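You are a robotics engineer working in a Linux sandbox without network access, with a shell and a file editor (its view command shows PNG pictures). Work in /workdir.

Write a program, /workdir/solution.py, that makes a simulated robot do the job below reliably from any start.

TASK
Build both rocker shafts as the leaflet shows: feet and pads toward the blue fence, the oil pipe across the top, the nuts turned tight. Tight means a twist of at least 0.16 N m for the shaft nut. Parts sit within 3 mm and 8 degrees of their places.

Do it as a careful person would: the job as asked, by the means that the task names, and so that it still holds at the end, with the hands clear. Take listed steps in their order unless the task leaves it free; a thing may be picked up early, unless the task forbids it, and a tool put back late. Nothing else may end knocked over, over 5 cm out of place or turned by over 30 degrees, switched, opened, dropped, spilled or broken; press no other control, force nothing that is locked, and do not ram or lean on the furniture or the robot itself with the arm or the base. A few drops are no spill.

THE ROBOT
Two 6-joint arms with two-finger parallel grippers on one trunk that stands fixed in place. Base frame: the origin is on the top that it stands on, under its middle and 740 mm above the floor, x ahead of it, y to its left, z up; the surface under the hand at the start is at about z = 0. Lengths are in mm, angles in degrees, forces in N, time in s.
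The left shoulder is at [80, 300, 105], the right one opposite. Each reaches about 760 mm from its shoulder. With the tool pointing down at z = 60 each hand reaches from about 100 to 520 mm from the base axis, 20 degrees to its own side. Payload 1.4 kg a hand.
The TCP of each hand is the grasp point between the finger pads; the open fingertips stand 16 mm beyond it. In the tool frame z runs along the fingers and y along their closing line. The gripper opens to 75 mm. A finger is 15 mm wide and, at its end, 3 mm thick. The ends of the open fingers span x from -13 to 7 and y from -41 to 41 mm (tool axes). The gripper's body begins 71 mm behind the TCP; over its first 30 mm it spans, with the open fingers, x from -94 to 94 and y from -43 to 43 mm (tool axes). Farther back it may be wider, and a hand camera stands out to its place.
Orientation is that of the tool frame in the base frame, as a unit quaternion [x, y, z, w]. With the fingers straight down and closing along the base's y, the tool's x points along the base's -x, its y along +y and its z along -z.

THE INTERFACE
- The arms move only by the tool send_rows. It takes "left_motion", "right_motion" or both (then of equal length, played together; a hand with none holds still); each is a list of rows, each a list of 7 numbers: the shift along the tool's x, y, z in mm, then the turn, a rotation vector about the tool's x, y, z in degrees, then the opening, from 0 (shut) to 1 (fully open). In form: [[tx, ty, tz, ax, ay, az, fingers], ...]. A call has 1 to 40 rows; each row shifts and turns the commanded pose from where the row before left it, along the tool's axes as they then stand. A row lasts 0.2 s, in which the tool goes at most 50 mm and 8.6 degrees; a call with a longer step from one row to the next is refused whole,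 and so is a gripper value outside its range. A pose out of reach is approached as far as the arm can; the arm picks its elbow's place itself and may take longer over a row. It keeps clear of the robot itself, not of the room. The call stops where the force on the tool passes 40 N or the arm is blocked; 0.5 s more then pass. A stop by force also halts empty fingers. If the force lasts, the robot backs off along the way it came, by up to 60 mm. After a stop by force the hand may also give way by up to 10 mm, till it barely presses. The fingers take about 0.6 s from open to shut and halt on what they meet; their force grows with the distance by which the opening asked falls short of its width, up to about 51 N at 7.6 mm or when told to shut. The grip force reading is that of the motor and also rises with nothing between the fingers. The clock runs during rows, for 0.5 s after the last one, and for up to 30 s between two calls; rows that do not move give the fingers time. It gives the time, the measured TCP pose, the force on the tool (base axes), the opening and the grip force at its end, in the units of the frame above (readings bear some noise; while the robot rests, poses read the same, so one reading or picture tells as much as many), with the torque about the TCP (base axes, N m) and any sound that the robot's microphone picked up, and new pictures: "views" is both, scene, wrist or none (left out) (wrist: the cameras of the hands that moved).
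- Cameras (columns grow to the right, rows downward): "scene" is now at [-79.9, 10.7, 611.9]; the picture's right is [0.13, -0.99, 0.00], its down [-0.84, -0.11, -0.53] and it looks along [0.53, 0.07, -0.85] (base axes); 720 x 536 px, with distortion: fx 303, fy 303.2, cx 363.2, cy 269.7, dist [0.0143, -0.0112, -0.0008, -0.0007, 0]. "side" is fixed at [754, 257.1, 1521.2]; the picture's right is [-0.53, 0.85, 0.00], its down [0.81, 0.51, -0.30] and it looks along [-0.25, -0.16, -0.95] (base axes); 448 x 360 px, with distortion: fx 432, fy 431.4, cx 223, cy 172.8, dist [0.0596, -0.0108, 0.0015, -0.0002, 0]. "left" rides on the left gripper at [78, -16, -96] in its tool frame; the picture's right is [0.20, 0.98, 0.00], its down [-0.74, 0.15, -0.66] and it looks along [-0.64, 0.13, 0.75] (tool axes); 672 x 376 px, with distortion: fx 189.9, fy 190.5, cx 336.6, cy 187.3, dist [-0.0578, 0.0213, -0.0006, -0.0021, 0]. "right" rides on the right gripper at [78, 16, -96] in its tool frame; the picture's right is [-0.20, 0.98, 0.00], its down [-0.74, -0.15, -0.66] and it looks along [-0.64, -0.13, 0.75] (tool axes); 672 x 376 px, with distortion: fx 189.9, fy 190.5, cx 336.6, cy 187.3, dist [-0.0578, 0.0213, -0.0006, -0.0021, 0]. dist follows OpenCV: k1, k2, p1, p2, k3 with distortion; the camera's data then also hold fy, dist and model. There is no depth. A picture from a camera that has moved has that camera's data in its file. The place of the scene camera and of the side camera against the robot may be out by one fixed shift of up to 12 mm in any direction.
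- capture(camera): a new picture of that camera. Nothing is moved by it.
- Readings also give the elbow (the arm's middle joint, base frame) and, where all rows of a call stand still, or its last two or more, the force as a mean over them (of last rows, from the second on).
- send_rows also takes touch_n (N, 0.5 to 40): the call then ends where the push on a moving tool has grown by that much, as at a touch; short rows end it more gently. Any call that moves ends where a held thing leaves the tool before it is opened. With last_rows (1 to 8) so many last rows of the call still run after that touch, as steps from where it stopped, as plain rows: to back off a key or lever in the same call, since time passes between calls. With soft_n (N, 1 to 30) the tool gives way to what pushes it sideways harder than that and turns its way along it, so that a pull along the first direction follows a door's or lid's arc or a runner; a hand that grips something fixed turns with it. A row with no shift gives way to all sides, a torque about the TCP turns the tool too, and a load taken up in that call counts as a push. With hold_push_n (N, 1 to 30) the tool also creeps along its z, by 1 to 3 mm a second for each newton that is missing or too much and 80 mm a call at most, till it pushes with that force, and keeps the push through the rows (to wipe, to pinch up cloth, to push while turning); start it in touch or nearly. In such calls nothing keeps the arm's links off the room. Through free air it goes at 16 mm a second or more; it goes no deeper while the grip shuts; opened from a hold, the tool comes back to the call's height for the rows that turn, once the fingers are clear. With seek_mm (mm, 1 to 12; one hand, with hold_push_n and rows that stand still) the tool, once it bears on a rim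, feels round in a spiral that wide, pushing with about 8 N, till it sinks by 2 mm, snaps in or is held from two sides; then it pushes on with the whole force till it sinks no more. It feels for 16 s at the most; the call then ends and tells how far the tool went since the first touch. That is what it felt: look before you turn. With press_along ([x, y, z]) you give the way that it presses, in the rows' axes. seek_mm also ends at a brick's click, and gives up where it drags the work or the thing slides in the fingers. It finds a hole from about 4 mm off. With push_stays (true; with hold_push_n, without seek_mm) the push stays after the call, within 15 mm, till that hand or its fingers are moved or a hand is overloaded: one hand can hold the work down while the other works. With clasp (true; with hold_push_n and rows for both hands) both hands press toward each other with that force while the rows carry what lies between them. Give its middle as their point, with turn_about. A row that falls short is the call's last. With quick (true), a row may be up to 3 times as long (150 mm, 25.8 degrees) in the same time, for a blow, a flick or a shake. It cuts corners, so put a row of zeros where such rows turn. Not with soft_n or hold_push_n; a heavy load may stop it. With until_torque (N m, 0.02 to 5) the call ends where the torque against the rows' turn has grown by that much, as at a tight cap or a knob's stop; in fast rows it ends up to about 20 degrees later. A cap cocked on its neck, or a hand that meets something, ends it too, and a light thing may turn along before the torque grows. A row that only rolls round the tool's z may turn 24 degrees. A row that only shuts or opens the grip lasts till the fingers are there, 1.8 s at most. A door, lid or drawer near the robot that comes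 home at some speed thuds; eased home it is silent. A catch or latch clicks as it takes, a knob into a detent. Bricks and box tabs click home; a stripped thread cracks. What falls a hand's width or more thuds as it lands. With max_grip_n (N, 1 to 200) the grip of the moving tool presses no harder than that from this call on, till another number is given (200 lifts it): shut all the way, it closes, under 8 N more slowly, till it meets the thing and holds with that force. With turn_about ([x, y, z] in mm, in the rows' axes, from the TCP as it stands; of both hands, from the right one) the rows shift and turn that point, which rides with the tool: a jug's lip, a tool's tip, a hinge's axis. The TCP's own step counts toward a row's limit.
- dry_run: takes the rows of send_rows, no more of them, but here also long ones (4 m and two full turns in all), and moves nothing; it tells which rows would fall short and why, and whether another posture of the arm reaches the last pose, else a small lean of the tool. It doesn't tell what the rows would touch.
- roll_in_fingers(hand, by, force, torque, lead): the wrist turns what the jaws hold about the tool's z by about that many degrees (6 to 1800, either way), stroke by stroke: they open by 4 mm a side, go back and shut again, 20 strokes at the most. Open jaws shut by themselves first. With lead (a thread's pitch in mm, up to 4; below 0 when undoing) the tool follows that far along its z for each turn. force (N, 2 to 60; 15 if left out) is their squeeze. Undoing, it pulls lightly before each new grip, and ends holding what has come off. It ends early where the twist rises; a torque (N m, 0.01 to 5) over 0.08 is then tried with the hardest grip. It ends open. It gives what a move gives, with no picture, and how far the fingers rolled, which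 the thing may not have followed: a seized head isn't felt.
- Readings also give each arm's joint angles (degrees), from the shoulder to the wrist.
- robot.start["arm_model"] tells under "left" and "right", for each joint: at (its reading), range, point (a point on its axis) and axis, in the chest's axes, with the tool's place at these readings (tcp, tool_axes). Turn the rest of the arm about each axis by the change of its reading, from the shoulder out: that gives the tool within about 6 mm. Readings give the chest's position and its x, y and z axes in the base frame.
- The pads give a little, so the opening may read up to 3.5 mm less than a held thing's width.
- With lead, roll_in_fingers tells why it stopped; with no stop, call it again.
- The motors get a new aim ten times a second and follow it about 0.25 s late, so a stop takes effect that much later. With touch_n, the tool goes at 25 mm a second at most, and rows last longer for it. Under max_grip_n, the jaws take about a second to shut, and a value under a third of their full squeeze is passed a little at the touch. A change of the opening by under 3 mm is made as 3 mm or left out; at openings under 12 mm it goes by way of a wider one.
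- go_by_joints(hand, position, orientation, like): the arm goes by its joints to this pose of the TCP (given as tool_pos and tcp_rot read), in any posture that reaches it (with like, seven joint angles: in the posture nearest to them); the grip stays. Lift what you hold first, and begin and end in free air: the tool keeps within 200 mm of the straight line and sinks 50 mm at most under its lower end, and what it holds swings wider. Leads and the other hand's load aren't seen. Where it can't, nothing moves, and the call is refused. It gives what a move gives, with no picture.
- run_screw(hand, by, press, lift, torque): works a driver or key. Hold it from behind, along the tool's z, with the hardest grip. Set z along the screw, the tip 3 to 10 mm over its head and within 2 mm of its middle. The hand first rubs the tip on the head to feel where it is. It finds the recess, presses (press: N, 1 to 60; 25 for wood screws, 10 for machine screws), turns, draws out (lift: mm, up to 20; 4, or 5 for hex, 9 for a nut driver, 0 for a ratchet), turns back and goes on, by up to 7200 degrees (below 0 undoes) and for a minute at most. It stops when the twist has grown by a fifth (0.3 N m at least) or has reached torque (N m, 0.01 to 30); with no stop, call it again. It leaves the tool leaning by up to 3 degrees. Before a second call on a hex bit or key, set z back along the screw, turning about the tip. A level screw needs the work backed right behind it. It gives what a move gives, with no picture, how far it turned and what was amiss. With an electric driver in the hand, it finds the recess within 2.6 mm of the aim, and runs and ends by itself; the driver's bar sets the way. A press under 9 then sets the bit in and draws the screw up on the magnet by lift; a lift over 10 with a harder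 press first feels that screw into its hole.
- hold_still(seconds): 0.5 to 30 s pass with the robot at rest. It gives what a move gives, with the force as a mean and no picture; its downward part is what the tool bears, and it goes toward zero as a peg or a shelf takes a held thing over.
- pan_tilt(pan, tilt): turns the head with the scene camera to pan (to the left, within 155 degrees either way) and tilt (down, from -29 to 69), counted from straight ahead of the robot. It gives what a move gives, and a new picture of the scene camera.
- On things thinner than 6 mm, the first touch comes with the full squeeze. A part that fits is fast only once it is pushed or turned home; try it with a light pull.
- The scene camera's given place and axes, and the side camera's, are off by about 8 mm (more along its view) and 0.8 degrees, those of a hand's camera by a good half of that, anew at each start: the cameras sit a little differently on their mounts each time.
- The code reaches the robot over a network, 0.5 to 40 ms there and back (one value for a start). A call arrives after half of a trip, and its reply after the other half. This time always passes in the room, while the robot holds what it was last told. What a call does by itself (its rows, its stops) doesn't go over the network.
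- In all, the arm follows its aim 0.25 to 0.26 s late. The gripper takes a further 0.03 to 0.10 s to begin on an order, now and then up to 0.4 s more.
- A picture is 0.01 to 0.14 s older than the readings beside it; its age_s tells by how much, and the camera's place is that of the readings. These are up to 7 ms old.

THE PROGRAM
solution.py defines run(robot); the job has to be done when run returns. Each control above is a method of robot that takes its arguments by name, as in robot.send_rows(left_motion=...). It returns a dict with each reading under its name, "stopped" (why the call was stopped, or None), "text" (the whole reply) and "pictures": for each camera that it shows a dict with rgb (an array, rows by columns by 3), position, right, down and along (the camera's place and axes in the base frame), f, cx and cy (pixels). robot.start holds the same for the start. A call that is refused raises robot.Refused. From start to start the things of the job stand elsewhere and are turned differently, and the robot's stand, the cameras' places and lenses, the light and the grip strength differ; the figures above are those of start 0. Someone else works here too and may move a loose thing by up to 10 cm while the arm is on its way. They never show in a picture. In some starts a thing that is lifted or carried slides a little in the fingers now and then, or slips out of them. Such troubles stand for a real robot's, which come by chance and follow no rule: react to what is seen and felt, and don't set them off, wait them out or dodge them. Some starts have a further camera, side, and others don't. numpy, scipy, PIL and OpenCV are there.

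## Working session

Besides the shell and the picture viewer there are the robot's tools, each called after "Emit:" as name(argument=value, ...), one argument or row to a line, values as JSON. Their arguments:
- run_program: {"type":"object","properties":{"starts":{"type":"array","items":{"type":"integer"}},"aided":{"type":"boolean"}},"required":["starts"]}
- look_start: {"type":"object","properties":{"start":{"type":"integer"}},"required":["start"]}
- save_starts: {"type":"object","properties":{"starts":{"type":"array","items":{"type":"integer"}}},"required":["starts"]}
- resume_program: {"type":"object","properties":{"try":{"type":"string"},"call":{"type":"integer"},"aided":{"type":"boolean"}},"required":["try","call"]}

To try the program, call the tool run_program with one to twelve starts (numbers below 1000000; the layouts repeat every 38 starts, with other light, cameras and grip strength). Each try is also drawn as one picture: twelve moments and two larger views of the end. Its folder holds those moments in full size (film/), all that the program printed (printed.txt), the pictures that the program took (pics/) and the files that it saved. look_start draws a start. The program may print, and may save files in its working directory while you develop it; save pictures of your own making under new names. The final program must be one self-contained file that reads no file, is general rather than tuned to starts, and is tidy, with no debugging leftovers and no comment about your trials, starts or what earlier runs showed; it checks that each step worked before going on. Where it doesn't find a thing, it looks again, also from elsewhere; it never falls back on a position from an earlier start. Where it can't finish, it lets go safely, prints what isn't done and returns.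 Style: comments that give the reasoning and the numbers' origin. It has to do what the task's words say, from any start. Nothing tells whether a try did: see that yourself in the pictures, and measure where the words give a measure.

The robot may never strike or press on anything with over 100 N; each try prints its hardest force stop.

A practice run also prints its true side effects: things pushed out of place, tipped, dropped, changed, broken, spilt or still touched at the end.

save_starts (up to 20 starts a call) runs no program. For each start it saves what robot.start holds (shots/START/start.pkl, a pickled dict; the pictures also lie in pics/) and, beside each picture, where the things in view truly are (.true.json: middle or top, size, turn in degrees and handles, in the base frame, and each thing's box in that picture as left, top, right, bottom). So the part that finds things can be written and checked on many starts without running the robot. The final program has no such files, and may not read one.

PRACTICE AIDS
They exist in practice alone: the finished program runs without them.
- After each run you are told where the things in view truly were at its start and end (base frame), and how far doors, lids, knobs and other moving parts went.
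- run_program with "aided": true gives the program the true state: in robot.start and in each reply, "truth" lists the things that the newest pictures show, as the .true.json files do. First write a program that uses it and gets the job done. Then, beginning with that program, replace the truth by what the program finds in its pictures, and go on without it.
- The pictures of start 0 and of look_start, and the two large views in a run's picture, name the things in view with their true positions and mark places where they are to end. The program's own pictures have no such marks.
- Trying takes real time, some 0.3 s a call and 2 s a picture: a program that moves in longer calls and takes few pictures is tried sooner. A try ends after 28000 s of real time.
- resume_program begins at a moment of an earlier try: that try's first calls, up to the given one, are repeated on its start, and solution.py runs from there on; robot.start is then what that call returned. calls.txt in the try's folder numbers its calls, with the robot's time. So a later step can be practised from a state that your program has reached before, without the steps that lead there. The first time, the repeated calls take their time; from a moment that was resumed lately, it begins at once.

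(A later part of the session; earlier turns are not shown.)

```bash
cd /workdir; cat src/a_*.py src/b_*.py src/c_*.py
```

```text
from itertools import product

import cv2
import numpy as np
from scipy.sparse.csgraph import dijkstra
from scipy.spatial.transform import Rotation

# ----------------------------------------------------------------------------
# Geometry. Poses are 4 x 4 matrices; lengths are in mm and angles in degrees.
# ----------------------------------------------------------------------------
inv = np.linalg.inv
norm = np.linalg.norm


def pose(rot=None, at=(0, 0, 0)):
    rot = np.eye(3) if rot is None else np.asarray(rot)
    at = np.asarray(at, float)
    out = np.zeros(np.broadcast_shapes(rot.shape[:-2], at.shape[:-1]) + (4, 4))
    out[..., :3, :3], out[..., :3, 3], out[..., 3, 3] = rot, at, 1
    return out


def turn(axis, angle):
    """Rotation(s) about the axis 0, 1 or 2."""
    a = np.radians(angle)
    i, j = (axis + 1) % 3, (axis + 2) % 3
    out = np.zeros(np.shape(a) + (3, 3))
    out[..., axis, axis] = 1
    out[..., i, i] = out[..., j, j] = np.cos(a)
    out[..., j, i], out[..., i, j] = np.sin(a), -np.sin(a)
    return out


def flat(x, y, z=0.0, yaw=0.0):
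    """The pose of something that lies level."""
    return pose(turn(2, yaw), np.stack(np.broadcast_arrays(x, y, z), -1))


def nudge(v):
    """The pose of a shift v[:3] and a rotation vector v[3:]."""
    v = np.asarray(v, float)
    return pose(Rotation.from_rotvec(v[..., 3:], degrees=True).as_matrix(), v[..., :3])


def rotvec(rot):
    return Rotation.from_matrix(rot).as_rotvec(degrees=True)


def six(frame):
    """The inverse of nudge."""
    return np.concatenate([frame[..., :3, 3], rotvec(frame[..., :3, :3])], -1)


def place(frame, points):
    """Points of a frame (or of a stack of frames) in the frame above it."""
    return points @ np.swapaxes(frame[..., :3, :3], -1, -2) + frame[..., None, :3, 3]


def shifted(frame, by):
    out = frame.copy()
    out[..., :3, 3] += by
    return out


def yaw_of(frame):
    return np.degrees(np.arctan2(frame[..., 1, 0] - frame[..., 0, 1],
                                 frame[..., 0, 0] + frame[..., 1, 1]))


def lean_of(frame):
    return np.degrees(np.arccos(np.clip(frame[..., 2, 2], -1, 1)))


def wrap(angle, period=360.0):
    return (angle + period / 2) % period - period / 2


def attitude(heading, pitch):
    """Fingers down, then swung toward the heading by pitch: the closing line stays level."""
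    return turn(2, heading) @ turn(1, 180.0 - np.asarray(pitch))


def between(a, b, steps):
    """Poses on the straight way from a (left out) to b."""
    t = np.arange(1, steps + 1)[:, None] / steps
    swing = Rotation.from_rotvec(t * rotvec(a[:3, :3].T @ b[:3, :3]), degrees=True)
    return pose(a[:3, :3] @ swing.as_matrix(), a[:3, 3] + t * (b[:3, 3] - a[:3, 3]))


# ----------------------------------------------------------------------------
# The arm's kinematics, with the lengths that robot.start["arm_model"] gives.
# Joints: base yaw, shoulder, elbow, wrist pitch, wrist yaw, roll; the same signs for both arms.
# ----------------------------------------------------------------------------
SIDE = {"left": 1, "right": -1}
OTHER = {"left": "right", "right": "left"}
BASE = {hand: np.array([60.0, 300.0 * side, 0.0]) for hand, side in SIDE.items()}
SHOULDER = (20.0, 105.0)            # out from the base axis, and up
UPPER_ARM, FOREARM, WRIST = 264.0, 252.2, 74.0
FOREARM_CRANK = 13.76               # the forearm's line against the elbow's reading
TCP_FROM_WRIST = np.array([43.95, 0.0, 166.3])   # the fingers stand off the roll axis
JOINT_LOW = np.array([-148.0, -88, 2, -88, -88, -118])
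JOINT_HIGH = np.array([148.0, 118, 175, 88, 88, 118])


def links(hand, q):
    """The shoulder, elbow and wrist points and the tool's pose for joint angles q[..., 6]."""
    q = np.asarray(q, float)
    yaw = turn(2, q[..., 0])

    def along(angle, length):
        return (yaw @ turn(1, angle))[..., 2] * length

    shoulder = BASE[hand] + yaw @ np.array([SHOULDER[0], 0, SHOULDER[1]])
    elbow = shoulder + along(q[..., 1], UPPER_ARM)
    wrist = elbow + along(q[..., 1] + q[..., 2] - FOREARM_CRANK, FOREARM)
    pitch = q[..., 1:4].sum(-1)
    pivot = wrist + along(pitch, WRIST)
    rot = yaw @ turn(1, pitch) @ turn(0, q[..., 4]) @ turn(2, q[..., 5])
    return shoulder, elbow, wrist, pivot, pose(rot, pivot + rot @ TCP_FROM_WRIST)


def forward(hand, q):
    return links(hand, q)[-1]


def inverse(hand, tool):
    """Joint angles for tool poses; out of reach the elbow comes out stretched."""
    rot = tool[..., :3, :3]
    pivot = tool[..., :3, 3] - rot @ TCP_FROM_WRIST - BASE[hand]
    yaw = np.degrees(np.arctan2(pivot[..., 1], pivot[..., 0]))
    local = turn(2, -yaw) @ rot
    pitch = np.degrees(np.arctan2(local[..., 0, 2], local[..., 2, 2])) % 360
    side = -np.degrees(np.arcsin(np.clip(local[..., 1, 2], -1, 1)))
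    roll = np.degrees(np.arctan2(local[..., 1, 0], local[..., 1, 1]))
    radius = np.hypot(pivot[..., 0], pivot[..., 1])
    out = radius - SHOULDER[0] - WRIST * np.sin(np.radians(pitch))
    up = pivot[..., 2] - SHOULDER[1] - WRIST * np.cos(np.radians(pitch))
    cosine = (out ** 2 + up ** 2 - UPPER_ARM ** 2 - FOREARM ** 2) / (2 * UPPER_ARM * FOREARM)
    bend = np.arccos(np.clip(cosine, -1, 1))
    lean = np.degrees(np.arctan2(out, up)
                      - np.arctan2(FOREARM * np.sin(bend), UPPER_ARM + FOREARM * np.cos(bend)))
    elbow = np.degrees(bend) + FOREARM_CRANK
    return np.stack([yaw, lean, elbow, pitch - lean - elbow, side, roll], -1)


def leeway(q):
    """How many degrees the joints keep from the nearest limit."""
    angles = np.radians([q[..., 1], q[..., 1] + q[..., 2] - FOREARM_CRANK, q[..., 1:4].sum(-1)])
    radius = SHOULDER[0] + np.tensordot([UPPER_ARM, FOREARM, WRIST], np.sin(angles), 1)
    # A stretched elbow and a wrist over the base axis are singular, so they count as limits.
    return np.minimum(np.minimum(q - JOINT_LOW, JOINT_HIGH - q).min(-1),
                      np.minimum(q[..., 2] - FOREARM_CRANK - 12, (radius - 50) / 4))


def gravity_levers(hand, q):
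    """What gravity does at each joint, from rough link weights (in kg m)."""
    q = np.asarray(q, float)
    shoulder, elbow, wrist, pivot, tool = links(hand, q)
    yaw = turn(2, q[..., 0])
    across = yaw[..., 1]
    grip = pivot + tool[..., :3, :3] @ np.array([5.0, 0, 70])
    masses = [(1.4, (shoulder + elbow) / 2), (1.0, (elbow + wrist) / 2), (0.4, wrist),
              (0.4, pivot), (0.7, grip)]
    joints = [(shoulder, across, 0), (elbow, across, 1), (wrist, across, 3),
              (pivot, (yaw @ turn(1, q[..., 1:4].sum(-1)))[..., 0], 4), (pivot, tool[..., :3, 2], 4)]
    out = [sum(m * (np.cross(at - point, [0, 0, -1]) * axis).sum(-1) for m, at in masses[first:])
           for point, axis, first in joints]
    return np.stack([0 * out[0]] + out, -1) / 1000


# Roughly how many mm the fingertips travel for a degree of each joint.
JOINT_TRAVEL = np.array([7.0, 8, 7, 4.5, 3.2, 1.5])


class Chain:
    """Where an arm truly is for given joint readings: a Kalman filter fed by its own camera.

    The state is the base's error (6), the joints' offsets (6), their give under gravity (6), a
    shift of the tool (3) and a local rest (6) that fades as the arm moves on. The spreads are
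    those of fits to many views of the fixture; the wrist's offsets are by far the largest.
    """
    SPREAD = np.array([12, 12, 6, 0.6, 0.6, 2, 0.1, 0.3, 0.3, 3, 2, 4, 0.01, 0.2, 0.2, 2, 2, 2,
                       2, 1, 4, 0.6, 0.6, 0.6, 0.15, 0.15, 0.15])
    GIVE = np.array([0, 0.35, 0.2, 3, 4, 0])     # degrees per kg m
    LOCAL = slice(21, 27)

    def __init__(self, hand):
        self.hand = hand
        self.state, self.covariance = np.zeros(len(self.SPREAD)), np.diag(self.SPREAD ** 2)

    def parts(self, q, state):
        """The base's correction, the joints' errors and the tool's correction."""
        base = pose(at=BASE[self.hand]) @ nudge(state[..., :6]) @ pose(at=-BASE[self.hand])
        errors = state[..., 6:12] + (self.GIVE + state[..., 12:18]) * gravity_levers(self.hand, q)
        return base, errors, pose(at=state[..., 18:21]) @ nudge(state[..., self.LOCAL])

    def links(self, q):
        """The links in the arm's own frame, and that frame."""
        base, errors, tip = self.parts(q, self.state)
        *points, tool = links(self.hand, q + errors)
        return (*points, tool @ tip, base)

    def tool(self, q, state=None):
        base, errors, tip = self.parts(q, self.state if state is None else state)
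        return base @ forward(self.hand, q + errors) @ tip

    def solve(self, tool):
        """The joint readings that bring the tool to these poses."""
        base, _, tip = self.parts(np.zeros(6), self.state)
        true = inverse(self.hand, inv(base) @ tool @ inv(tip))
        return true - self.parts(true - self.state[6:12], self.state)[1]

    def slopes(self, q):
        return six(inv(self.tool(q)) @ self.tool(q, self.state + 0.01 * np.eye(len(self.state)))).T / 0.01

    def doubt(self, q):
        """The covariance of the tool's pose, as a nudge."""
        slopes = self.slopes(q)
        return slopes @ self.covariance @ slopes.T

    def learn(self, q, found, covariance):
        """Take in a picture's verdict: the tool's nudge and the covariance that is left of doubt."""
        doubt = self.doubt(q)
        gain = self.covariance @ self.slopes(q).T @ inv(doubt)
        self.state = self.state + gain @ found
        self.covariance = self.covariance - gain @ (doubt - covariance) @ gain.T

    def moved(self, distance):
        keep = np.ones(len(self.state))
        keep[self.LOCAL] = np.exp(-distance / 200)
        self.state = self.state * keep
        self.covariance = (self.covariance * np.outer(keep, keep)
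                           + np.diag((1 - keep ** 2) * self.SPREAD ** 2))


# ----------------------------------------------------------------------------
# Shapes: the edges that a camera can see of a thing, and the solids that hide edges.
# ----------------------------------------------------------------------------
def circle(x, y, radius, count=16):
    a = np.arange(count) * 2 * np.pi / count
    return np.c_[x + radius * np.cos(a), y + radius * np.sin(a)]


class Shape:
    """Edge points with their tangents. Where radii isn't 0 the point is on a round bar's axis."""

    def __init__(self):
        self.points, self.tangents, self.radii = np.zeros((0, 3)), np.zeros((0, 3)), np.zeros(0)
        self.solids = []

    def add(self, points, tangents, radius=0.0):
        self.points = np.vstack([self.points, points])
        self.tangents = np.vstack([self.tangents, np.broadcast_to(tangents, np.shape(points))])
        self.radii = np.r_[self.radii, np.broadcast_to(radius, len(points))]

    def line(self, a, b, count, radius=0.0):
        a, b = np.array(a, float), np.array(b, float)
        self.add(a + (np.arange(count)[:, None] + 0.5) / count * (b - a), (b - a) / norm(b - a), radius)

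    def arc(self, x, y, z, radius, count, start=0, end=360):
        a = np.radians(start + (np.arange(count) + 0.5) / count * (end - start))
        self.add(np.c_[x + radius * np.cos(a), y + radius * np.sin(a), z + 0 * a],
                 np.c_[-np.sin(a), np.cos(a), 0 * a])

    def rod(self, a, b, radius, count):
        """A round bar: its two outlines depend on where it is seen from."""
        for signed in {radius, -radius}:
            self.line(a, b, count, signed)

    def prism(self, outline, low, high):
        """An upright convex solid (outline counter-clockwise), kept as half spaces."""
        q = np.array(outline, float)
        side = np.roll(q, -1, 0) - q
        n = np.c_[side[:, 1], -side[:, 0]] / norm(side, axis=1)[:, None]
        self.solids.append(np.vstack([np.c_[n, 0 * n[:, 0], (n * q).sum(1)],
                                      [0, 0, 1, high], [0, 0, -1, -low]]))

    def box(self, x0, x1, y0, y1, z0, z1, bevel, counts, foot=False):
        """A box. Of edges rounded by a bevel only the outline shows."""
        def corners(inset):
            return [(x0 + inset, y0 + inset), (x1 - inset, y0 + inset),
                    (x1 - inset, y1 - inset), (x0 + inset, y1 - inset)]

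        self.prism(corners(0.2 * bevel), z0 + 0.2 * bevel, z1 - 0.2 * bevel)
        ends = corners(bevel)
        for i, (a, b) in enumerate(zip(ends, ends[1:] + ends[:1])):
            for z in (z1 - bevel, z0 + bevel)[:1 + foot]:
                self.rod((*a, z), (*b, z), bevel, counts[i % 2])
            self.rod((*a, z0 + bevel), (*a, z1 - bevel), bevel, counts[2])

    def edges(self, eye):
        toward = eye - self.points
        toward -= self.tangents * (toward * self.tangents).sum(1, keepdims=True)
        far = norm(toward, axis=1, keepdims=True) + 1e-9
        radii = self.radii[:, None]
        near = np.minimum(np.abs(radii) / far, 1.0)
        return self.points + (np.abs(radii) * near * toward + radii * np.sqrt(1 - near ** 2)
                              * np.cross(self.tangents, toward)) / far, self.tangents

    def hides(self, eye, points, shrink=0.4):
        """Which of the points lie behind one of the solids."""
        hidden = np.zeros(len(points), bool)
        for planes in self.solids:
            room = planes[:, 3] - shrink - planes[:, :3] @ eye
            rate = (points - eye) @ planes[:, :3].T
            t = room / np.where(np.abs(rate) < 1e-9, 1e-9, rate)
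            enter = np.where(rate <= -1e-9, t, -np.inf).max(1)
            leave = np.where(rate > -1e-9, t, np.inf).min(1)
            hidden |= (enter < leave) & (enter < 1) & (leave > 0)
        return hidden


# The fixture, measured from hand camera pictures. Its origin is on the bench midway between the
# shafts; x runs along the fence from the IN shaft to the EX shaft, y toward the fence.
SHAFT_X = (-65.0, 65.0)
PLATE = (-135.1, 124.9, -44.4, 75.2, 2.1, 11.7)     # x0, x1, y0, y1, z0, z1; between its bevels
FENCE = (-129.8, 115.7, 30.1, 38.9, 12.0, 151.1)
BLOCK = (-24.2, 24.2, -22.8, 24.5, 12.0, 34.1)      # under each shaft
SEAT_Z, SHOULDER_Z, STUD_TOP = 40.0, 146.0, 176.1
SHAFT_RADIUS, STUD_RADIUS = 9.8, 5.37


def fixture_shape(stacks=(SEAT_Z, SEAT_Z)):
    """stacks: how high the two shafts are covered by parts."""
    shape = Shape()
    shape.box(*PLATE, 0, (24, 12, 1), foot=True)
    shape.box(*FENCE, 4.2, (24, 1, 14))
    shape.line((FENCE[0] + 3, FENCE[2], 14.2), (FENCE[1] - 3, FENCE[2], 14.2), 16)
    for x in (-122.0, 112.0):                       # the washers of the front bolts
        shape.arc(x, -32.1, 15.4, 8.25, 12)
    for x, stack in zip(SHAFT_X, stacks):
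        shape.box(x + BLOCK[0], x + BLOCK[1], *BLOCK[2:], 0, (5, 5, 2))
        shape.arc(x, 0, 36.8, 15, 12)               # the foot of the boss that the parts sit on
        shape.prism(circle(x, 0, SHAFT_RADIUS), BLOCK[5], SHOULDER_Z)
        shape.prism(circle(x, 0, STUD_RADIUS), SHOULDER_Z, STUD_TOP)
        if stack < SHOULDER_Z - 12:
            shape.rod((x, 0, stack + 5), (x, 0, SHOULDER_Z - 3), SHAFT_RADIUS,
                      int((SHOULDER_Z - stack) / 6))
            shape.arc(x, 0, SHOULDER_Z, 9.45, 12)
        if stack < STUD_TOP - 12:
            shape.rod((x, 0, max(stack, SHOULDER_Z) + 4), (x, 0, STUD_TOP - 3), STUD_RADIUS, 8)
            shape.arc(x, 0, STUD_TOP, 5.05, 8)
    return shape


# A finger's outline in the tool frame, measured from the hand cameras: at each z its thickness
# (on the flat face toward the camera, at x = 5.7) and the x of its curved back.
FINGER_Z = np.array([16.0, 8, 0, -10, -25, -40])
FINGER_THICK = np.array([3.0, 4.44, 5.88, 7.52, 13.53, 19.78])
FINGER_BACK = np.array([-2.0, -12.19, -20.21, -28.7, -41.73, -54.52])
FINGER_FACE = 5.7


def finger_outline(side, gap):
    outer = np.c_[FINGER_FACE + 0 * FINGER_Z, side * (gap / 2 + FINGER_THICK), FINGER_Z]
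    inner = np.c_[FINGER_BACK, side * (gap / 2 + 0.051 * (16 - FINGER_Z)), FINGER_Z]
    return outer, inner


def finger_shape(gap):
    shape = Shape()
    for side in (-1, 1):
        outer, inner = finger_outline(side, gap)
        shape.line((FINGER_FACE, side * gap / 2, 16), outer[0], 3)
        for i in range(5):
            shape.line(outer[i], outer[i + 1], 4)
            if i:
                shape.line(inner[i], inner[i + 1], 4)
    return shape


# ----------------------------------------------------------------------------
# The parts, measured from hand camera pictures. A part's origin is the middle of its bore's lower
# end (the pipe's: midway between its eyes), and in its place it has the fixture's axes.
# ----------------------------------------------------------------------------
class Hold:
    """A way to hold a part; tool is the tool's pose in the part's frame."""

    def __init__(self, x, y, toe, heading, off, pitch, width):
        heading = heading + off
        self.pitch, self.width, self.toe, self.middle = pitch, width, toe, np.array([x, y, toe + 6, 1])
        self.awkward = 0.1 * abs(off)
        rot = attitude(heading, pitch)
        # The fingers' lowest corner lies so far behind (x, y) that the pads are centred on it.
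        corner = np.array([x, y, toe]) - (8 - 0.22 * pitch) * turn(2, heading)[:, 0]
        self.tool = pose(rot, corner - rot @ (FINGER_FACE, 0, FINGER_Z[0]))

    def at(self, frames):
        """The tool's poses for a part that lies at frames; the fingertips stay over the bench."""
        tools = frames @ self.tool
        tools[..., 2, 3] += np.maximum(0, -self.toe - frames[..., 2, 3])
        return tools


class Kind:
    """period: the turn after which it looks the same (0 for round parts).

    discs (x, y, radius, top) cover it from above. A grip is (x, y, heading, play, width): the
    fingers close across the heading, which may be off by play before they touch the part elsewhere.
    toe is the fingertips' height over the part's underside.
    """

    def __init__(self, name, height, period, toe, discs, grips):
        self.name, self.height, self.period = name, height, period
        self.middle = max(height / 2, toe + 5)
        self.turns = np.arange(0, 360, period or 15)
        self.holds = [Hold(x, y, toe, heading, off, pitch, width) for x, y, heading, play, width in grips
                      for off in np.unique(np.linspace(-play, play, 5)) for pitch in range(5, 50, 5)]
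        self.discs, self.shape = np.array(discs, float), Shape()
        self.bores, self.face = [], np.zeros((0, 3))    # face: points on its top, to read its colour at
        self.balls = np.array([(x + u, y + v, z, 4.0) for x, y, radius, top in self.discs
                               for u, v in circle(0, 0, radius - 4, 8 if radius > 9 else 1 + 3 * (radius > 5))
                               for z in {min(4, top / 2), max(top - 4, top / 2)}])

    def blocks(self, frame):
        return [post(*place(frame, np.array([[x, y, 0]]))[0, :2], radius, frame[2, 3] + top)
                for x, y, radius, top in self.discs]

    def ring(self, x, outer, bore, low, high, arcs=((0, 360),)):
        for start, end in arcs:
            self.shape.arc(x, 0, high, outer, (end - start) // 15, start, end)
            self.shape.arc(x, 0, low, outer, (end - start) // 24, start, end)
        self.shape.arc(x, 0, high, bore, 16)
        self.shape.rod((x, 0, low), (x, 0, high), outer + 0.25, int((high - low) / 4) + 1)
        self.shape.prism(circle(x, 0, outer, 24), low, high)
        self.bores.append((x, bore))
        self.face = np.vstack([self.face, np.c_[circle(x, 0, 0.4 * bore + 0.6 * outer), np.full(16, high)]])

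    def wall(self, a, b, low, high, count):
        self.shape.line((*a, high), (*b, high), count)
        self.shape.line((*a, low), (*b, low), (count + 1) // 2)


def make_round(name, outer, height, toe):
    kind = Kind(name, height, 0, toe, [(0, 0, outer, height)], [(0, 0, 0, 0, 2 * outer)])
    kind.ring(0, outer - 0.15, 10.3, 0.3, height - 0.3)
    return kind


def make_pedestal():
    kind = Kind("pedestal", 22, 360, 5,
                [(0, 0, 17, 22), (-9, 20, 9, 22), (9, 20, 9, 22), (0, 20, 9, 22),
                 (-19, 25.4, 4, 22), (19, 25.4, 4, 22)],
                [(0, 0, 90, 10, 34), (0, 0, 270, 12, 34), (0, 6, 0, 0, 46.4), (0, 6, 180, 0, 46.4)])
    kind.ring(0, 16.75, 10.45, 0.2, 21.9, ((135, 405),))
    kind.shape.prism([(-22.9, 21.7), (22.9, 21.7), (22.9, 29.4), (-22.9, 29.4)], 0, 21.9)
    kind.shape.prism([(-12.9, 12), (12.9, 12), (17.1, 21.7), (-17.1, 21.7)], 0, 21.9)
    kind.wall((-22.9, 29.4), (22.9, 29.4), 0, 21.9, 12)
    for s in (-1, 1):
        outline = [(s * 12.9, 12), (s * 17.1, 21.7), (s * 22.9, 21.7), (s * 22.9, 29.4)]
        for a, b in zip(outline, outline[1:]):
            kind.wall(a, b, 0, 21.9, 2)
        for corner in outline[2:]:
            kind.shape.line((*corner, 0), (*corner, 21.9), 3)
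    return kind


def make_rocker(name, length):
    pad = 8 - length
    kind = Kind(name, 16, 360, 3.5,
                [(0, 0, 17, 16), (-22, 0, 9.5, 15), (-34, 0, 8, 15), (pad, 5.5, 9.5, 15), (22, 0, 9, 15),
                 (36, 0, 8, 16), (36, -12, 7, 15), (36, 15, 5, 13)],
                [(0, 0, 0, 25, 34), (0, 0, 180, 25, 34)])
    kind.ring(0, 16.7, 10.3, 0.3, 15.7, ((42, 138), (222, 318)))
    shape = kind.shape
    shape.prism([(-length, -3.6), (-12, -10.5), (-12, 10.5), (-length, 3.6)], 1.5, 14.2)
    shape.prism([(12, -10.7), (29, -6.8), (29, 6.8), (12, 10.7)], 1.5, 14.2)
    shape.prism(circle(pad, 6.2, 7.9), 1.5, 14.2)
    shape.prism([(29, -7), (43, -7), (43, 7), (29, 7)], 1.5, 14.2)
    kind.face = np.array([(x, y, 14.2) for x in np.linspace(pad, 26, 12) for y in (-2, 2) if abs(x) > 17])
    kind.wall((-length, -3.6), (-13, -10.4), 1.5, 14.2, 12)
    kind.wall((-13, 10.4), (pad + 9, 6.2), 1.5, 14.2, 8)
    kind.wall((-length, -3.6), (-length, 6.2), 1.5, 14.2, 2)
    shape.arc(pad, 6.2, 14.2, 7.9, 8, 0, 180)
    shape.line((-length, -3.6, 1.5), (-length, -3.6, 14.2), 3)
    for s in (-1, 1):
        kind.wall((13, s * 10.5), (26, s * 7.4), 1.5, 14.2, 4)
    shape.rod((36, -5, 8), (36, 6, 8), 6.8, 3)      # the adjuster's boss, and its screw
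    shape.rod((36, 8, 8), (36, 17, 8), 3.9, 3)
    for y in (-18, 20.3):
        shape.line((34, y, 8), (38, y, 8), 2)
    return kind


def make_pipe():
    kind = Kind("pipe", 8, 180, 10,
                [(s * x, 0, r, top) for s in (-1, 1) for x, r, top in (
                    (65, 14, 8), (47, 5, 8), (38, 5, 9), (29, 5, 17), (20, 5, 24), (12, 5, 24), (4, 5, 24))],
                [(0, 0, 0, 0, 8)])
    kind.shape.rod((-19, 0, 19.5), (19, 0, 19.5), 4, 10)
    for s in (-1, 1):
        kind.ring(s * 65, 13.6, 6.65, 0.3, 7.7)
        kind.shape.prism([(s * 44 + u, v) for u, v in ((-9, -3), (9, -3), (9, 3), (-9, 3))], 1, 6)
        kind.shape.rod((s * 50, 0, 4), (s * 37, 0, 4), 4, 3)
        kind.shape.rod((s * 33, 0, 6.2), (s * 23, 0, 17.3), 4, 3)
    return kind


def make_nut():
    kind = Kind("nut", 15, 60, 4, [(0, 0, 11.5, 15)], [(0, 0, 0, 0, 19)])
    corners = circle(0, 0, 10.9, 6)
    kind.shape.prism(corners, 0, 15)
    kind.bores, kind.face = [(0, 5.55)], np.c_[circle(0, 0, 7.8), np.full(16, 15)]
    kind.shape.arc(0, 0, 15, 5.55, 12)
    kind.shape.arc(0, 0, 0.6, 11.2, 14)             # the flange
    for a, b in zip(corners, np.roll(corners, 1, 0)):
        kind.shape.line((*a, 15), (*b, 15), 4)
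        kind.shape.line((*a, 2), (*a, 15), 2)
    return kind


PEDESTAL, PIPE, NUT = make_pedestal(), make_pipe(), make_nut()
INLET, EXHAUST = make_rocker("inlet rocker", 59.6), make_rocker("exhaust rocker", 51.6)
WASHER, SLEEVE = make_round("washer", 16, 4, -5), make_round("sleeve", 14, 24, 6)
KINDS = (PEDESTAL, INLET, EXHAUST, WASHER, SLEEVE, PIPE, NUT)
RACK_Z = 12.0       # the washers lie on the ridges of a rack
```

```bash
cd /workdir; cat src/d_*.py src/e_*.py
```

```text
# ----------------------------------------------------------------------------
# Pictures, and the fitting of shapes to their edges.
# ----------------------------------------------------------------------------
class View:
    """A picture. frame is the camera's pose as read; mask marks where the robot is in the way."""

    def __init__(self, picture):
        self.rgb = np.ascontiguousarray(picture["rgb"])
        self.focal = np.array([picture["f"], picture.get("fy", picture["f"])], float)
        self.centre = np.array([picture["cx"], picture["cy"]]) - 0.5   # from the first pixel's middle
        self.dist = np.array(picture.get("dist", np.zeros(5)), float)
        u, _, v = np.linalg.svd(np.array([picture[k] for k in ("right", "down", "along")]).T)
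        self.frame = pose(u @ v, picture["position"])
        self.mask = np.ones(self.rgb.shape[:2], np.uint8)
        self.mask[2:-2, 2:-2] = 0
        # Logarithms make edges independent of the light's strength and colour. The channels are
        # brightness, red against green and blue against green; 25 damps the grain in the dark.
        log = np.log(cv2.GaussianBlur(self.rgb.astype(np.float32), (0, 0), 0.6) + 25)
        self.tones = np.dstack([log.mean(2), 2 * (log[..., 0] - log[..., 1]),
                                1.5 * (log[..., 2] - log[..., 1])])
        self.slants = {}

    def pixels(self, points):
        """Where points of the camera's frame are in the picture."""
        depth = np.maximum(points[..., 2], 1e-3)
        x, y = points[..., 0] / depth, points[..., 1] / depth
        r = np.minimum(x * x + y * y, 6.0)
        k1, k2, p1, p2, k3 = self.dist
        gain = 1 + r * (k1 + r * (k2 + r * k3))
        bent = np.stack([x * gain + 2 * p1 * x * y + p2 * (r + 2 * x * x),
                         y * gain + p1 * (r + 2 * y * y) + 2 * p2 * x * y], -1)
        return np.clip(bent * self.focal + self.centre, -9000, 9000)

    def project(self, points):
        return self.pixels(place(inv(self.frame), points.reshape(-1, 3))).reshape(
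            points.shape[:-1] + (2,))

    def on_level(self, pixels, z):
        """Where the rays through these pixels meet the height z."""
        matrix = np.array([[self.focal[0], 0, self.centre[0]],
                           [0, self.focal[1], self.centre[1]], [0, 0, 1]])
        plane = cv2.undistortPoints(np.array(pixels, float).reshape(-1, 1, 2), matrix, self.dist)
        rays = np.c_[plane.reshape(-1, 2), np.ones(len(plane))] @ self.frame[:3, :3].T
        eye = self.frame[:3, 3]
        return eye + rays * (z - eye[2]) / np.minimum(rays[:, 2:], -1e-3)

    def shows(self, pixels):
        return sample(self.mask, pixels, cv2.INTER_NEAREST, 1) == 0

    def cover(self, points):
        """Mask the convex hull of points of the camera's frame."""
        points = points[points[:, 2] > 0.3 * norm(points, axis=1)]
        if len(points) > 2:
            hull = cv2.convexHull(np.round(self.pixels(points)).astype(np.int32))
            cv2.fillConvexPoly(self.mask, hull, 1)

    def cover_blocks(self, blocks):
        """Mask things that stand on the bench."""
        for x, y, cos, sin, half_x, half_y, radius, top in blocks:
            rim = circle(0, 0, radius + 1.5, 12)
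            rim = (rim + np.sign(rim + 1e-6) * (half_x, half_y)) @ [[cos, sin], [-sin, cos]] + (x, y)
            self.cover(place(inv(self.frame), np.vstack([np.c_[rim, np.full(12, z)] for z in (0, top)])))

    def cover_balls(self, balls):
        corners = np.array(list(product((-0.7, 0.7), repeat=3)))
        for ball in balls:
            self.cover(place(inv(self.frame), ball[:3] + ball[3] * np.vstack([corners, np.eye(3), -np.eye(3)])))

    def cover_gripper(self, mount, gap):
        to_camera = inv(mount)
        for side in (-1, 1):
            outer, inner = finger_outline(side, gap)
            y = side * gap / 2
            rim = np.vstack([[(6, y + side * 28, -75), (6, y + side * 28, -52)], outer[::-1],
                             [(FINGER_FACE, y, 16)], inner, [(-90, y, -68), (0, y, -75)]])
            rim = np.round(self.pixels(place(to_camera, rim))).astype(np.int32)
            cv2.fillPoly(self.mask, [rim], 1)
            cv2.polylines(self.mask, [rim], True, 1, 3)
        self.cover(place(to_camera, np.array(
            [(x, y, z) for x in (-94, 8) for y in (-68, 68) for z in (-64, -125)], float)))

    def slant(self, blur):
        """The edges' direction as a doubled angle, of length near 1 on any clear edge."""
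        if blur not in self.slants:
            gx = cv2.Sobel(self.tones, -1, 1, 0, scale=1 / 8)
            gy = cv2.Sobel(self.tones, -1, 0, 1, scale=1 / 8)
            xx, yy, xy = (gx * gx).sum(2), (gy * gy).sum(2), (gx * gy).sum(2)
            field = np.dstack([xx - yy, 2 * xy]) / (xx + yy + 0.03 ** 2)[..., None]
            self.slants[blur] = cv2.GaussianBlur(field, (0, 0), blur)
        return self.slants[blur]

    def steps(self, pixels, normals, reach):
        """The three strongest edges along each normal: their offsets (px) and strengths."""
        s = np.arange(-reach - 1, reach + 1.01, 0.5)
        line = pixels[:, None] + s[:, None] * normals[:, None]
        beside = (normals[:, ::-1] * [-1, 1])[:, None]
        profile = sum(sample(self.tones, line + k * beside) for k in (-1, 0, 1)) / 3
        rise = norm(profile[:, 2:] - profile[:, :-2], axis=2)
        a, b, c = rise[:, :-2], rise[:, 1:-1], rise[:, 2:]
        peaks = np.where((b > a) & (b >= c), b, 0)
        offsets = s[2:-2] + 0.5 * np.clip(0.5 * (a - c) / np.minimum(a - 2 * b + c, -1e-6), -0.5, 0.5)
        best = np.argsort(-peaks, 1)[:, :3]
        return np.take_along_axis(offsets, best, 1), np.take_along_axis(peaks, best, 1)


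def sample(image, pixels, how=cv2.INTER_LINEAR, outside=0):
    """The image's values at pixels[..., 2]."""
    points = np.asarray(pixels, np.float32).reshape(-1, 2)
    rows = np.zeros((len(points) // 1024 + 1, 1024, 2), np.float32)   # remap wants a 2-D block
    rows.reshape(-1, 2)[:len(points)] = points
    values = cv2.remap(image, rows, None, how, borderValue=outside)
    return values.reshape((-1,) + image.shape[2:])[:len(points)].reshape(
        np.shape(pixels)[:-1] + image.shape[2:])


class Fit:
    """Fits a shape's pose in the camera's frame, frame_of(x), to the edges of a view.

    x has the prior mean 0 and the given covariance. blockers are (shape, pose) pairs, in the
    shape's own frame, that may hide its edges.
    """

    def __init__(self, view, shape, frame_of, covariance, blockers=()):
        self.view, self.shape, self.frame_of, self.blockers = view, shape, frame_of, blockers
        self.prior = np.diag(np.square(covariance)) if np.ndim(covariance) == 1 else covariance
        self.x = np.zeros(len(self.prior))
        self.support, self.count, self.information = 0.0, 0, 0 * self.prior

    def visible(self, x):
        """The edge points in sight, their pixels and their normals in the picture."""
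        frame = self.frame_of(x)
        eye = inv(frame)[:3, 3]
        points, tangents = self.shape.edges(eye)
        seen = place(frame, points)
        pixels = self.view.pixels(seen)
        keep = (seen[:, 2] > 15) & self.view.shows(pixels)
        points, tangents, pixels = points[keep], tangents[keep], pixels[keep]
        keep = ~self.shape.hides(eye, points)
        for other, where in self.blockers:
            back = inv(where)
            keep &= ~other.hides(place(back, eye[None])[0], place(back, points), -0.7)
        run = self.view.pixels(place(frame, points + 0.1 * tangents)) - pixels
        run /= norm(run, axis=1)[:, None] + 1e-12
        return points[keep], pixels[keep], (run[:, ::-1] * [-1, 1])[keep]

    def search(self, rounds=((4, 3000, 1.2), (2.5, 1500, 0.5), (1.5, 1000, 0.2))):
        """Try poses drawn from the prior on blurred edges, ever closer round the best."""
        draw = np.random.default_rng(0)
        root = np.linalg.cholesky(self.prior)
        for blur, count, spread in rounds:
            points, _, normals = self.visible(self.x)
            if len(points) < 8:
                break
            points, normals = points[::len(points) // 150 + 1], normals[::len(points) // 150 + 1]
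            doubled = np.c_[normals[:, 0] ** 2 - normals[:, 1] ** 2, 2 * normals.prod(1)]
            tries = self.x + spread * draw.normal(size=(count, len(self.x))) @ root.T
            tries[0] = self.x
            pixels = self.view.pixels(place(self.frame_of(tries), points))
            score = (sample(self.view.slant(blur), pixels) * doubled).sum(2).mean(1)
            self.x = tries[score.argmax()]
        return self

    def refine(self, widths=(3, 2.2, 1.6, 1.2, 0.9, 0.7, 0.6, 0.6)):
        """Gauss-Newton steps; each point is drawn to the edges within a shrinking width (px)."""
        pull = inv(self.prior)
        for width in widths:
            points, pixels, normals = self.visible(self.x)
            self.count = len(points)
            if self.count < 8:
                self.support = 0.0
                break
            offsets, strengths = self.view.steps(pixels, normals, np.ceil(2.5 * width + 1))
            shares = np.minimum(strengths, 0.3) ** 2 * np.exp(-0.5 * (offsets / (1.5 * width)) ** 2)
            total = shares.sum(1)
            miss = (shares * offsets).sum(1) / (total + 1e-9)
            trust = total / (total + 0.008)
            moved = self.view.pixels(place(self.frame_of(self.x + 0.01 * np.eye(len(self.x))), points))
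            slope = ((moved - pixels) * normals).sum(2).T / 0.01
            # Neighbouring points err alike, so each counts as if it were twice as far off.
            weights = trust / (2 * width) ** 2
            self.information = slope.T @ (slope * weights[:, None])
            self.x = self.x + np.linalg.solve(self.information + pull,
                                              slope.T @ (weights * miss) - pull @ self.x)
            self.support = trust.mean()
        return self

    def covariance(self):
        return inv(self.information + inv(self.prior))


def nominal_mount(hand):
    """The hand camera's pose in the tool frame, as the readings have it."""
    s = -SIDE[hand]
    u, _, v = np.linalg.svd([[-0.2026 * s, -0.7388, -0.6427], [0.9793, -0.1527 * s, -0.133 * s],
                             [0, -0.6563, 0.7545]])
    return pose(u @ v, (78, 16.3 * s, -96.9))


def fit_mount(view, hand, gap):
    """Where the camera truly sits on the hand, from the outline of the open fingers."""
    nominal = nominal_mount(hand)
    fit = Fit(view, finger_shape(gap), lambda x: inv(nominal @ nudge(x)),
              [2.8, 2.8, 6, 0.25, 0.25, 0.25]).search().refine()
    return nominal @ nudge(fit.x), fit.support


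def colour_classes(view):
    """Masks of the bench's green, the fence's blue and what is dark."""
    bright, red, blue = np.moveaxis(cv2.GaussianBlur(view.tones, (0, 0), 1.0), -1, 0)
    greenish = (red < -0.2) & (blue < 0.05)
    level = [np.median(c[greenish]) if greenish.any() else 0 for c in (bright, red, blue)]
    is_blue = (blue - level[2] > 0.25) & (red - level[1] < 0.1)
    is_green = (np.abs(red - level[1]) < 0.2) & (np.abs(blue - level[2]) < 0.15)
    is_dark = (bright < level[0] - 0.35) & (red - level[1] > 0.2)
    return is_green, is_blue, is_dark


def find_fixture(view):
    """The fixture's level pose from a head camera picture, and how well its edges are met."""
    green, blue, dark = colour_classes(view)
    count, labels, stats, middles = cv2.connectedComponentsWithStats(blue.astype(np.uint8))
    # Probes: blue on the fence's face, dark on the plate before it, green round the plate.
    probes = [(blue, [(x, 31, z) for x in (-125, -110, -30, -10, 10, 30, 95, 111)
                      for z in (40, 70, 100, 125, 141)]),
              (dark, [(x, y, 10) for x in (-128, -105, -25, 0, 25, 105) for y in (-38, -15, 15)]),
              (green, [(x, -55, 0) for x in range(-130, 131, 26)]
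               + [(x, y, 0) for x in (-148, 138) for y in (-40, -15, 10)]
               + [(x, 36, 165) for x in range(-120, 111, 30)])]
    best = (0.0, None)
    for k in np.argsort(-stats[1:, cv2.CC_STAT_AREA])[:4] + 1:
        near = view.on_level([middles[k]], 80)[0]
        if stats[k, cv2.CC_STAT_AREA] < 150 or norm(near[:2]) > 1000:
            continue
        x, y, yaw = [g.ravel() for g in np.meshgrid(
            np.arange(-100, 101, 8.0), np.arange(-100, 101, 8.0), np.arange(-180, 1, 5.0))]
        frames = flat(near[0] + x, near[1] + y, 0, yaw)
        score = sum(sample(cv2.GaussianBlur(mask.astype(np.float32), (0, 0), 1.5),
                           view.project(place(frames, np.array(points, float)))).mean(1)
                    for mask, points in probes)
        if score.max() > best[0]:
            best = (score.max(), frames[score.argmax()])
    if best[0] < 1.5:
        return None, 0.0
    # Free: the fixture's x, y and yaw, and the camera's own error (8 mm, 0.8 degrees).
    fit = Fit(view, fixture_shape(), lambda x: inv(view.frame @ nudge(x[..., 3:])) @ best[1]
              @ flat(x[..., 0], x[..., 1], 0, x[..., 2]), [10, 10, 4, 5, 5, 9, 0.5, 0.5, 0.5])
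    fit.search(((2, 3000, 0.7), (1.2, 2000, 0.3))).refine((1.5, 1.2, 1, 0.8, 0.7, 0.6, 0.6))
    view.frame = view.frame @ nudge(fit.x[3:])
    return best[1] @ flat(*fit.x[:2], 0, fit.x[2]), fit.support


# ----------------------------------------------------------------------------
# The room: what the arms must keep clear of, and ways through it.
# ----------------------------------------------------------------------------
def block(frame, x0, x1, y0, y1, top, radius=0.0):
    """Something that stands on the bench: a rectangle of the frame, widened by radius."""
    x, y, _ = place(frame, np.array([[(x0 + x1) / 2, (y0 + y1) / 2, 0]]))[0]
    yaw = np.radians(yaw_of(frame))
    return (x, y, np.cos(yaw), np.sin(yaw), (x1 - x0) / 2, (y1 - y0) / 2, radius, top)


def post(x, y, radius, top):
    return (x, y, 1.0, 0.0, 0.0, 0.0, radius, top)


def block_gaps(blocks, balls):
    """The distance from the nearest block for each of balls[..., (x, y, z, radius)]."""
    x, y, z, size = (np.ascontiguousarray(balls[..., k], np.float32) for k in range(4))
    gaps = np.full(x.shape, 99.0, np.float32)
    if not x.size:
        return gaps
    low, high, lowest = [(v - size).min() for v in (x, y)], [(v + size).max() for v in (x, y)], (z - size).min()
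    for bx, by, cos, sin, half_x, half_y, radius, top in np.array(blocks, np.float32):
        reach = half_x + half_y + radius + 40
        if lowest > top + 40 or not (low[0] - reach < bx < high[0] + reach
                                     and low[1] - reach < by < high[1] + reach):
            continue
        u = np.abs((x - bx) * cos + (y - by) * sin) - half_x
        v = np.abs((y - by) * cos - (x - bx) * sin) - half_y
        side = np.hypot(np.maximum(u, 0), np.maximum(v, 0)) + np.minimum(np.maximum(u, v), 0) - radius
        above = z - top
        gaps = np.minimum(gaps, np.hypot(np.maximum(side, 0), np.maximum(above, 0))
                          + np.minimum(np.maximum(side, above), 0) - size)
    return gaps


def finger_balls(gap):
    """Both fingers as small balls (x, y, z, radius) along their edges, in the tool frame."""
    balls = []
    for z in (14.5, 8, 1, -7, -16, -25, -34, -43, -52, -62):
        thick = np.interp(-z, [*-FINGER_Z, 52], [*FINGER_THICK, 28]) - 1.5
        back = np.interp(-z, [*-FINGER_Z, 70], [*FINGER_BACK, -90]) + 1.5
        face = FINGER_FACE - 1
        section = [(face, thick), (back, 1.5 + 0.05 * (16 - z))]
        if z < 5:
            section += [(face, 1.5), ((face + back) / 2, 0.5 * thick + 2)]
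        if z < -20:
            section += [(face, thick / 2), (0.75 * face + 0.25 * back, 0.75 * thick + 1),
                        (0.25 * face + 0.75 * back, 0.25 * thick + 3)]
        balls += [(x, side * (gap / 2 + y), z, 1.5) for x, y in section for side in (-1, 1)]
    return np.array(balls)


def body_balls(hand):
    """The gripper's body (x from -94 to 8, y within 43, from z = -71 back), camera and wrist."""
    camera = nominal_mount(hand)[:3, 3]
    balls = [(x, y, -84, 14) for x in (-80, -61, -43, -24, -6) for y in (-30, -10, 10, 30)]
    balls += [(x, y, -76, 10) for x in (-20, -2) for y in (-56, 56)]
    balls += [(-44.5, 0, z, r) for z, r in ((-122, 48), (-150, 38), (-175, 38))]
    balls += [(*camera, 21)] + [(x, camera[1] * x / 78, -108, 13) for x in (18, 38, 58)]
    return np.array(balls, float)


def carried(frames, balls):
    """Balls of a frame (or of a stack of frames) in the frame above it."""
    at = place(frames, balls[..., :3])
    return np.concatenate([at, np.broadcast_to(balls[..., 3:], at.shape[:-1] + (1,))], -1)


def arm_balls(chain, q):
    """The gripper's body, then the links, in the arm's own frame."""
    shoulder, elbow, wrist, pivot, tool, _ = chain.links(q)
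    # The motor of the wrist's yaw stands out along that joint's axis.
    motor = pivot + 80 / WRIST * np.cross(pivot - wrist, turn(2, q[:, 0])[..., 1])
    arm = [np.c_[a + t * (b - a), np.full(len(a), r)] for a, b, r, shares in (
        (shoulder, elbow, 45, (0.25, 0.5, 0.75, 1)), (elbow, wrist, 42, (0.25, 0.5, 0.75, 1)),
        (wrist, pivot, 38, (0.5, 1)), (pivot, motor, 36, (0.6, 1))) for t in shares]
    return np.concatenate([carried(tool, body_balls(chain.hand)), np.stack(arm, 1)], 1)


def segment_gaps(a, b, balls):
    """The distances of balls[n, m] from the segments a[n] to b[n]."""
    along, offset = (b - a)[:, None], balls[..., :3] - a[:, None]
    share = np.clip((offset * along).sum(-1) / (along ** 2).sum(-1), 0, 1)
    return norm(offset - share[..., None] * along, axis=-1) - balls[..., 3]


MAST = [post(0, 0, 32, 700), post(0, 0, 48, 75)]
TRUNK = MAST + [post(*base[:2], 48, 140) for base in BASE.values()]


class Room:
    """Blocks on the bench. big(points) tells the level distance from the large things round it."""

    def __init__(self, blocks, big=None):
        self.blocks, self.big = list(blocks), big

    def gaps(self, balls, bench=True):
        gaps = block_gaps(self.blocks, balls)
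        if self.big is not None:
            gaps = np.minimum(gaps, self.big(balls))
        return np.minimum(gaps, balls[..., 2] - balls[..., 3]) if bench else gaps

    def bulk(self, chain, q):
        """How far the gripper's body and the arm keep from the room and from the robot."""
        shoulder, elbow, *_, base = chain.links(q)
        every = arm_balls(chain, q)
        body = every[:, :len(body_balls(chain.hand))]
        other = post(*BASE[OTHER[chain.hand]][:2], 75, 450)     # it is parked, upright
        own = np.minimum(block_gaps([post(*BASE[chain.hand][:2], 48, 140)], body),
                         segment_gaps(shoulder, elbow, body) - 36)
        return np.minimum(np.minimum(self.gaps(carried(base, every)),
                                     block_gaps(MAST + [other], every)).min(1), own.min(1))

    def tips(self, chain, tool, balls, bench=True):
        """How far the fingers, or what they hold, keep from the room and from the robot."""
        balls = carried(tool, balls)
        own = carried(inv(chain.links(np.zeros(6))[-1]), balls)
        return np.minimum(self.gaps(balls, bench), block_gaps(TRUNK, own)).min(-1)

    def clearance(self, chain, q, balls):
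        return np.minimum(self.bulk(chain, q), self.tips(chain, chain.tool(q), balls))


def joint_line(a, b, step):
    steps = int(norm((b - a) * JOINT_TRAVEL) / step) + 1
    return a + (b - a) * np.arange(steps + 1)[:, None] / steps


def find_way(room, chain, start, goal, balls, margin=22.0):
    """Joint postures from start to goal with clear straight joint moves between them, or None.

    Near an end that is itself closer than the margin, the way need only open out from it.
    """
    ends = np.array([start, goal])
    end_gaps = room.clearance(chain, ends, balls)

    def clear(a, b):
        line = joint_line(a, b, 12)
        apart = norm((line[:, None] - ends) * JOINT_TRAVEL, axis=2)
        need = np.minimum((end_gaps - 1 + 0.12 * np.maximum(apart - 15, 0)).min(1), margin)
        return leeway(line).min() > min(0, leeway(ends).min() - 1) and all((room.clearance(chain, line[part], balls) >= need[part]).all()
                   for part in (slice(2, None, 4), slice(None)))

    if clear(start, goal):
        return [start, goal]
    # Stops on the way: the ends raised and drawn in, and postures scattered round the direct line.
    draw = np.random.default_rng(0)
    stops = [q + (0, -back, back - lift - fold, fold, 0, 0) for q in (start, (start + goal) / 2, goal)
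             for back in (0, 12, 28) for lift in (0, 10, 22, 38) for fold in (0, -15)]
    stops += list(start + draw.random((160, 1)) * (goal - start) + (0, -12, -5, -5, 0, 0)
                  + draw.normal(size=(160, 6)) * (22, 20, 20, 18, 15, 25))
    stops = np.clip(stops, JOINT_LOW + (3, 45, 28, 3, 3, 3), JOINT_HIGH - 3)
    stops = stops[(room.clearance(chain, stops, balls) > margin + 4) & (leeway(stops) > 2)]
    nodes = np.vstack([ends, stops])
    lengths = norm((nodes[:, None] - nodes) * JOINT_TRAVEL, axis=2) + 40
    lengths[0, 1] = lengths[1, 0] = np.inf
    checked = set()
    for _ in range(400):   # the shortest way so far is checked, and blocked legs are struck out
        total, before = dijkstra(lengths, indices=0, return_predecessors=True)
        if not np.isfinite(total[1]):
            break
        way = [1]
        while way[-1]:
            way.append(before[way[-1]])
        for leg in zip(way, way[1:]):
            if leg not in checked and not clear(nodes[leg[0]], nodes[leg[1]]):
                lengths[leg] = lengths[leg[::-1]] = np.inf
                break
            checked.add(leg)
        else:
            return list(nodes[way[::-1]])
    return None


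def fixture_blocks(fixture):
    """The plate, the fence with the ribs behind it (as steps) and the blocks under the shafts."""
    x0, x1, y0, y1, _, top = FENCE
    return ([block(fixture, *PLATE[:4], 16), block(fixture, x0, x1, y0, y1, top)]
            + [block(fixture, x0, x1, y0, y, z) for y, z in ((46, 125), (57, 92), (68, 58))]
            + [block(fixture, x + BLOCK[0], x + BLOCK[1], *BLOCK[2:4], SEAT_Z) for x in SHAFT_X])


def shaft_blocks(fixture, x):
    return [block(fixture, x, x, 0, 0, SHOULDER_Z, SHAFT_RADIUS),
            block(fixture, x, x, 0, 0, STUD_TOP, STUD_RADIUS + 1)]
```

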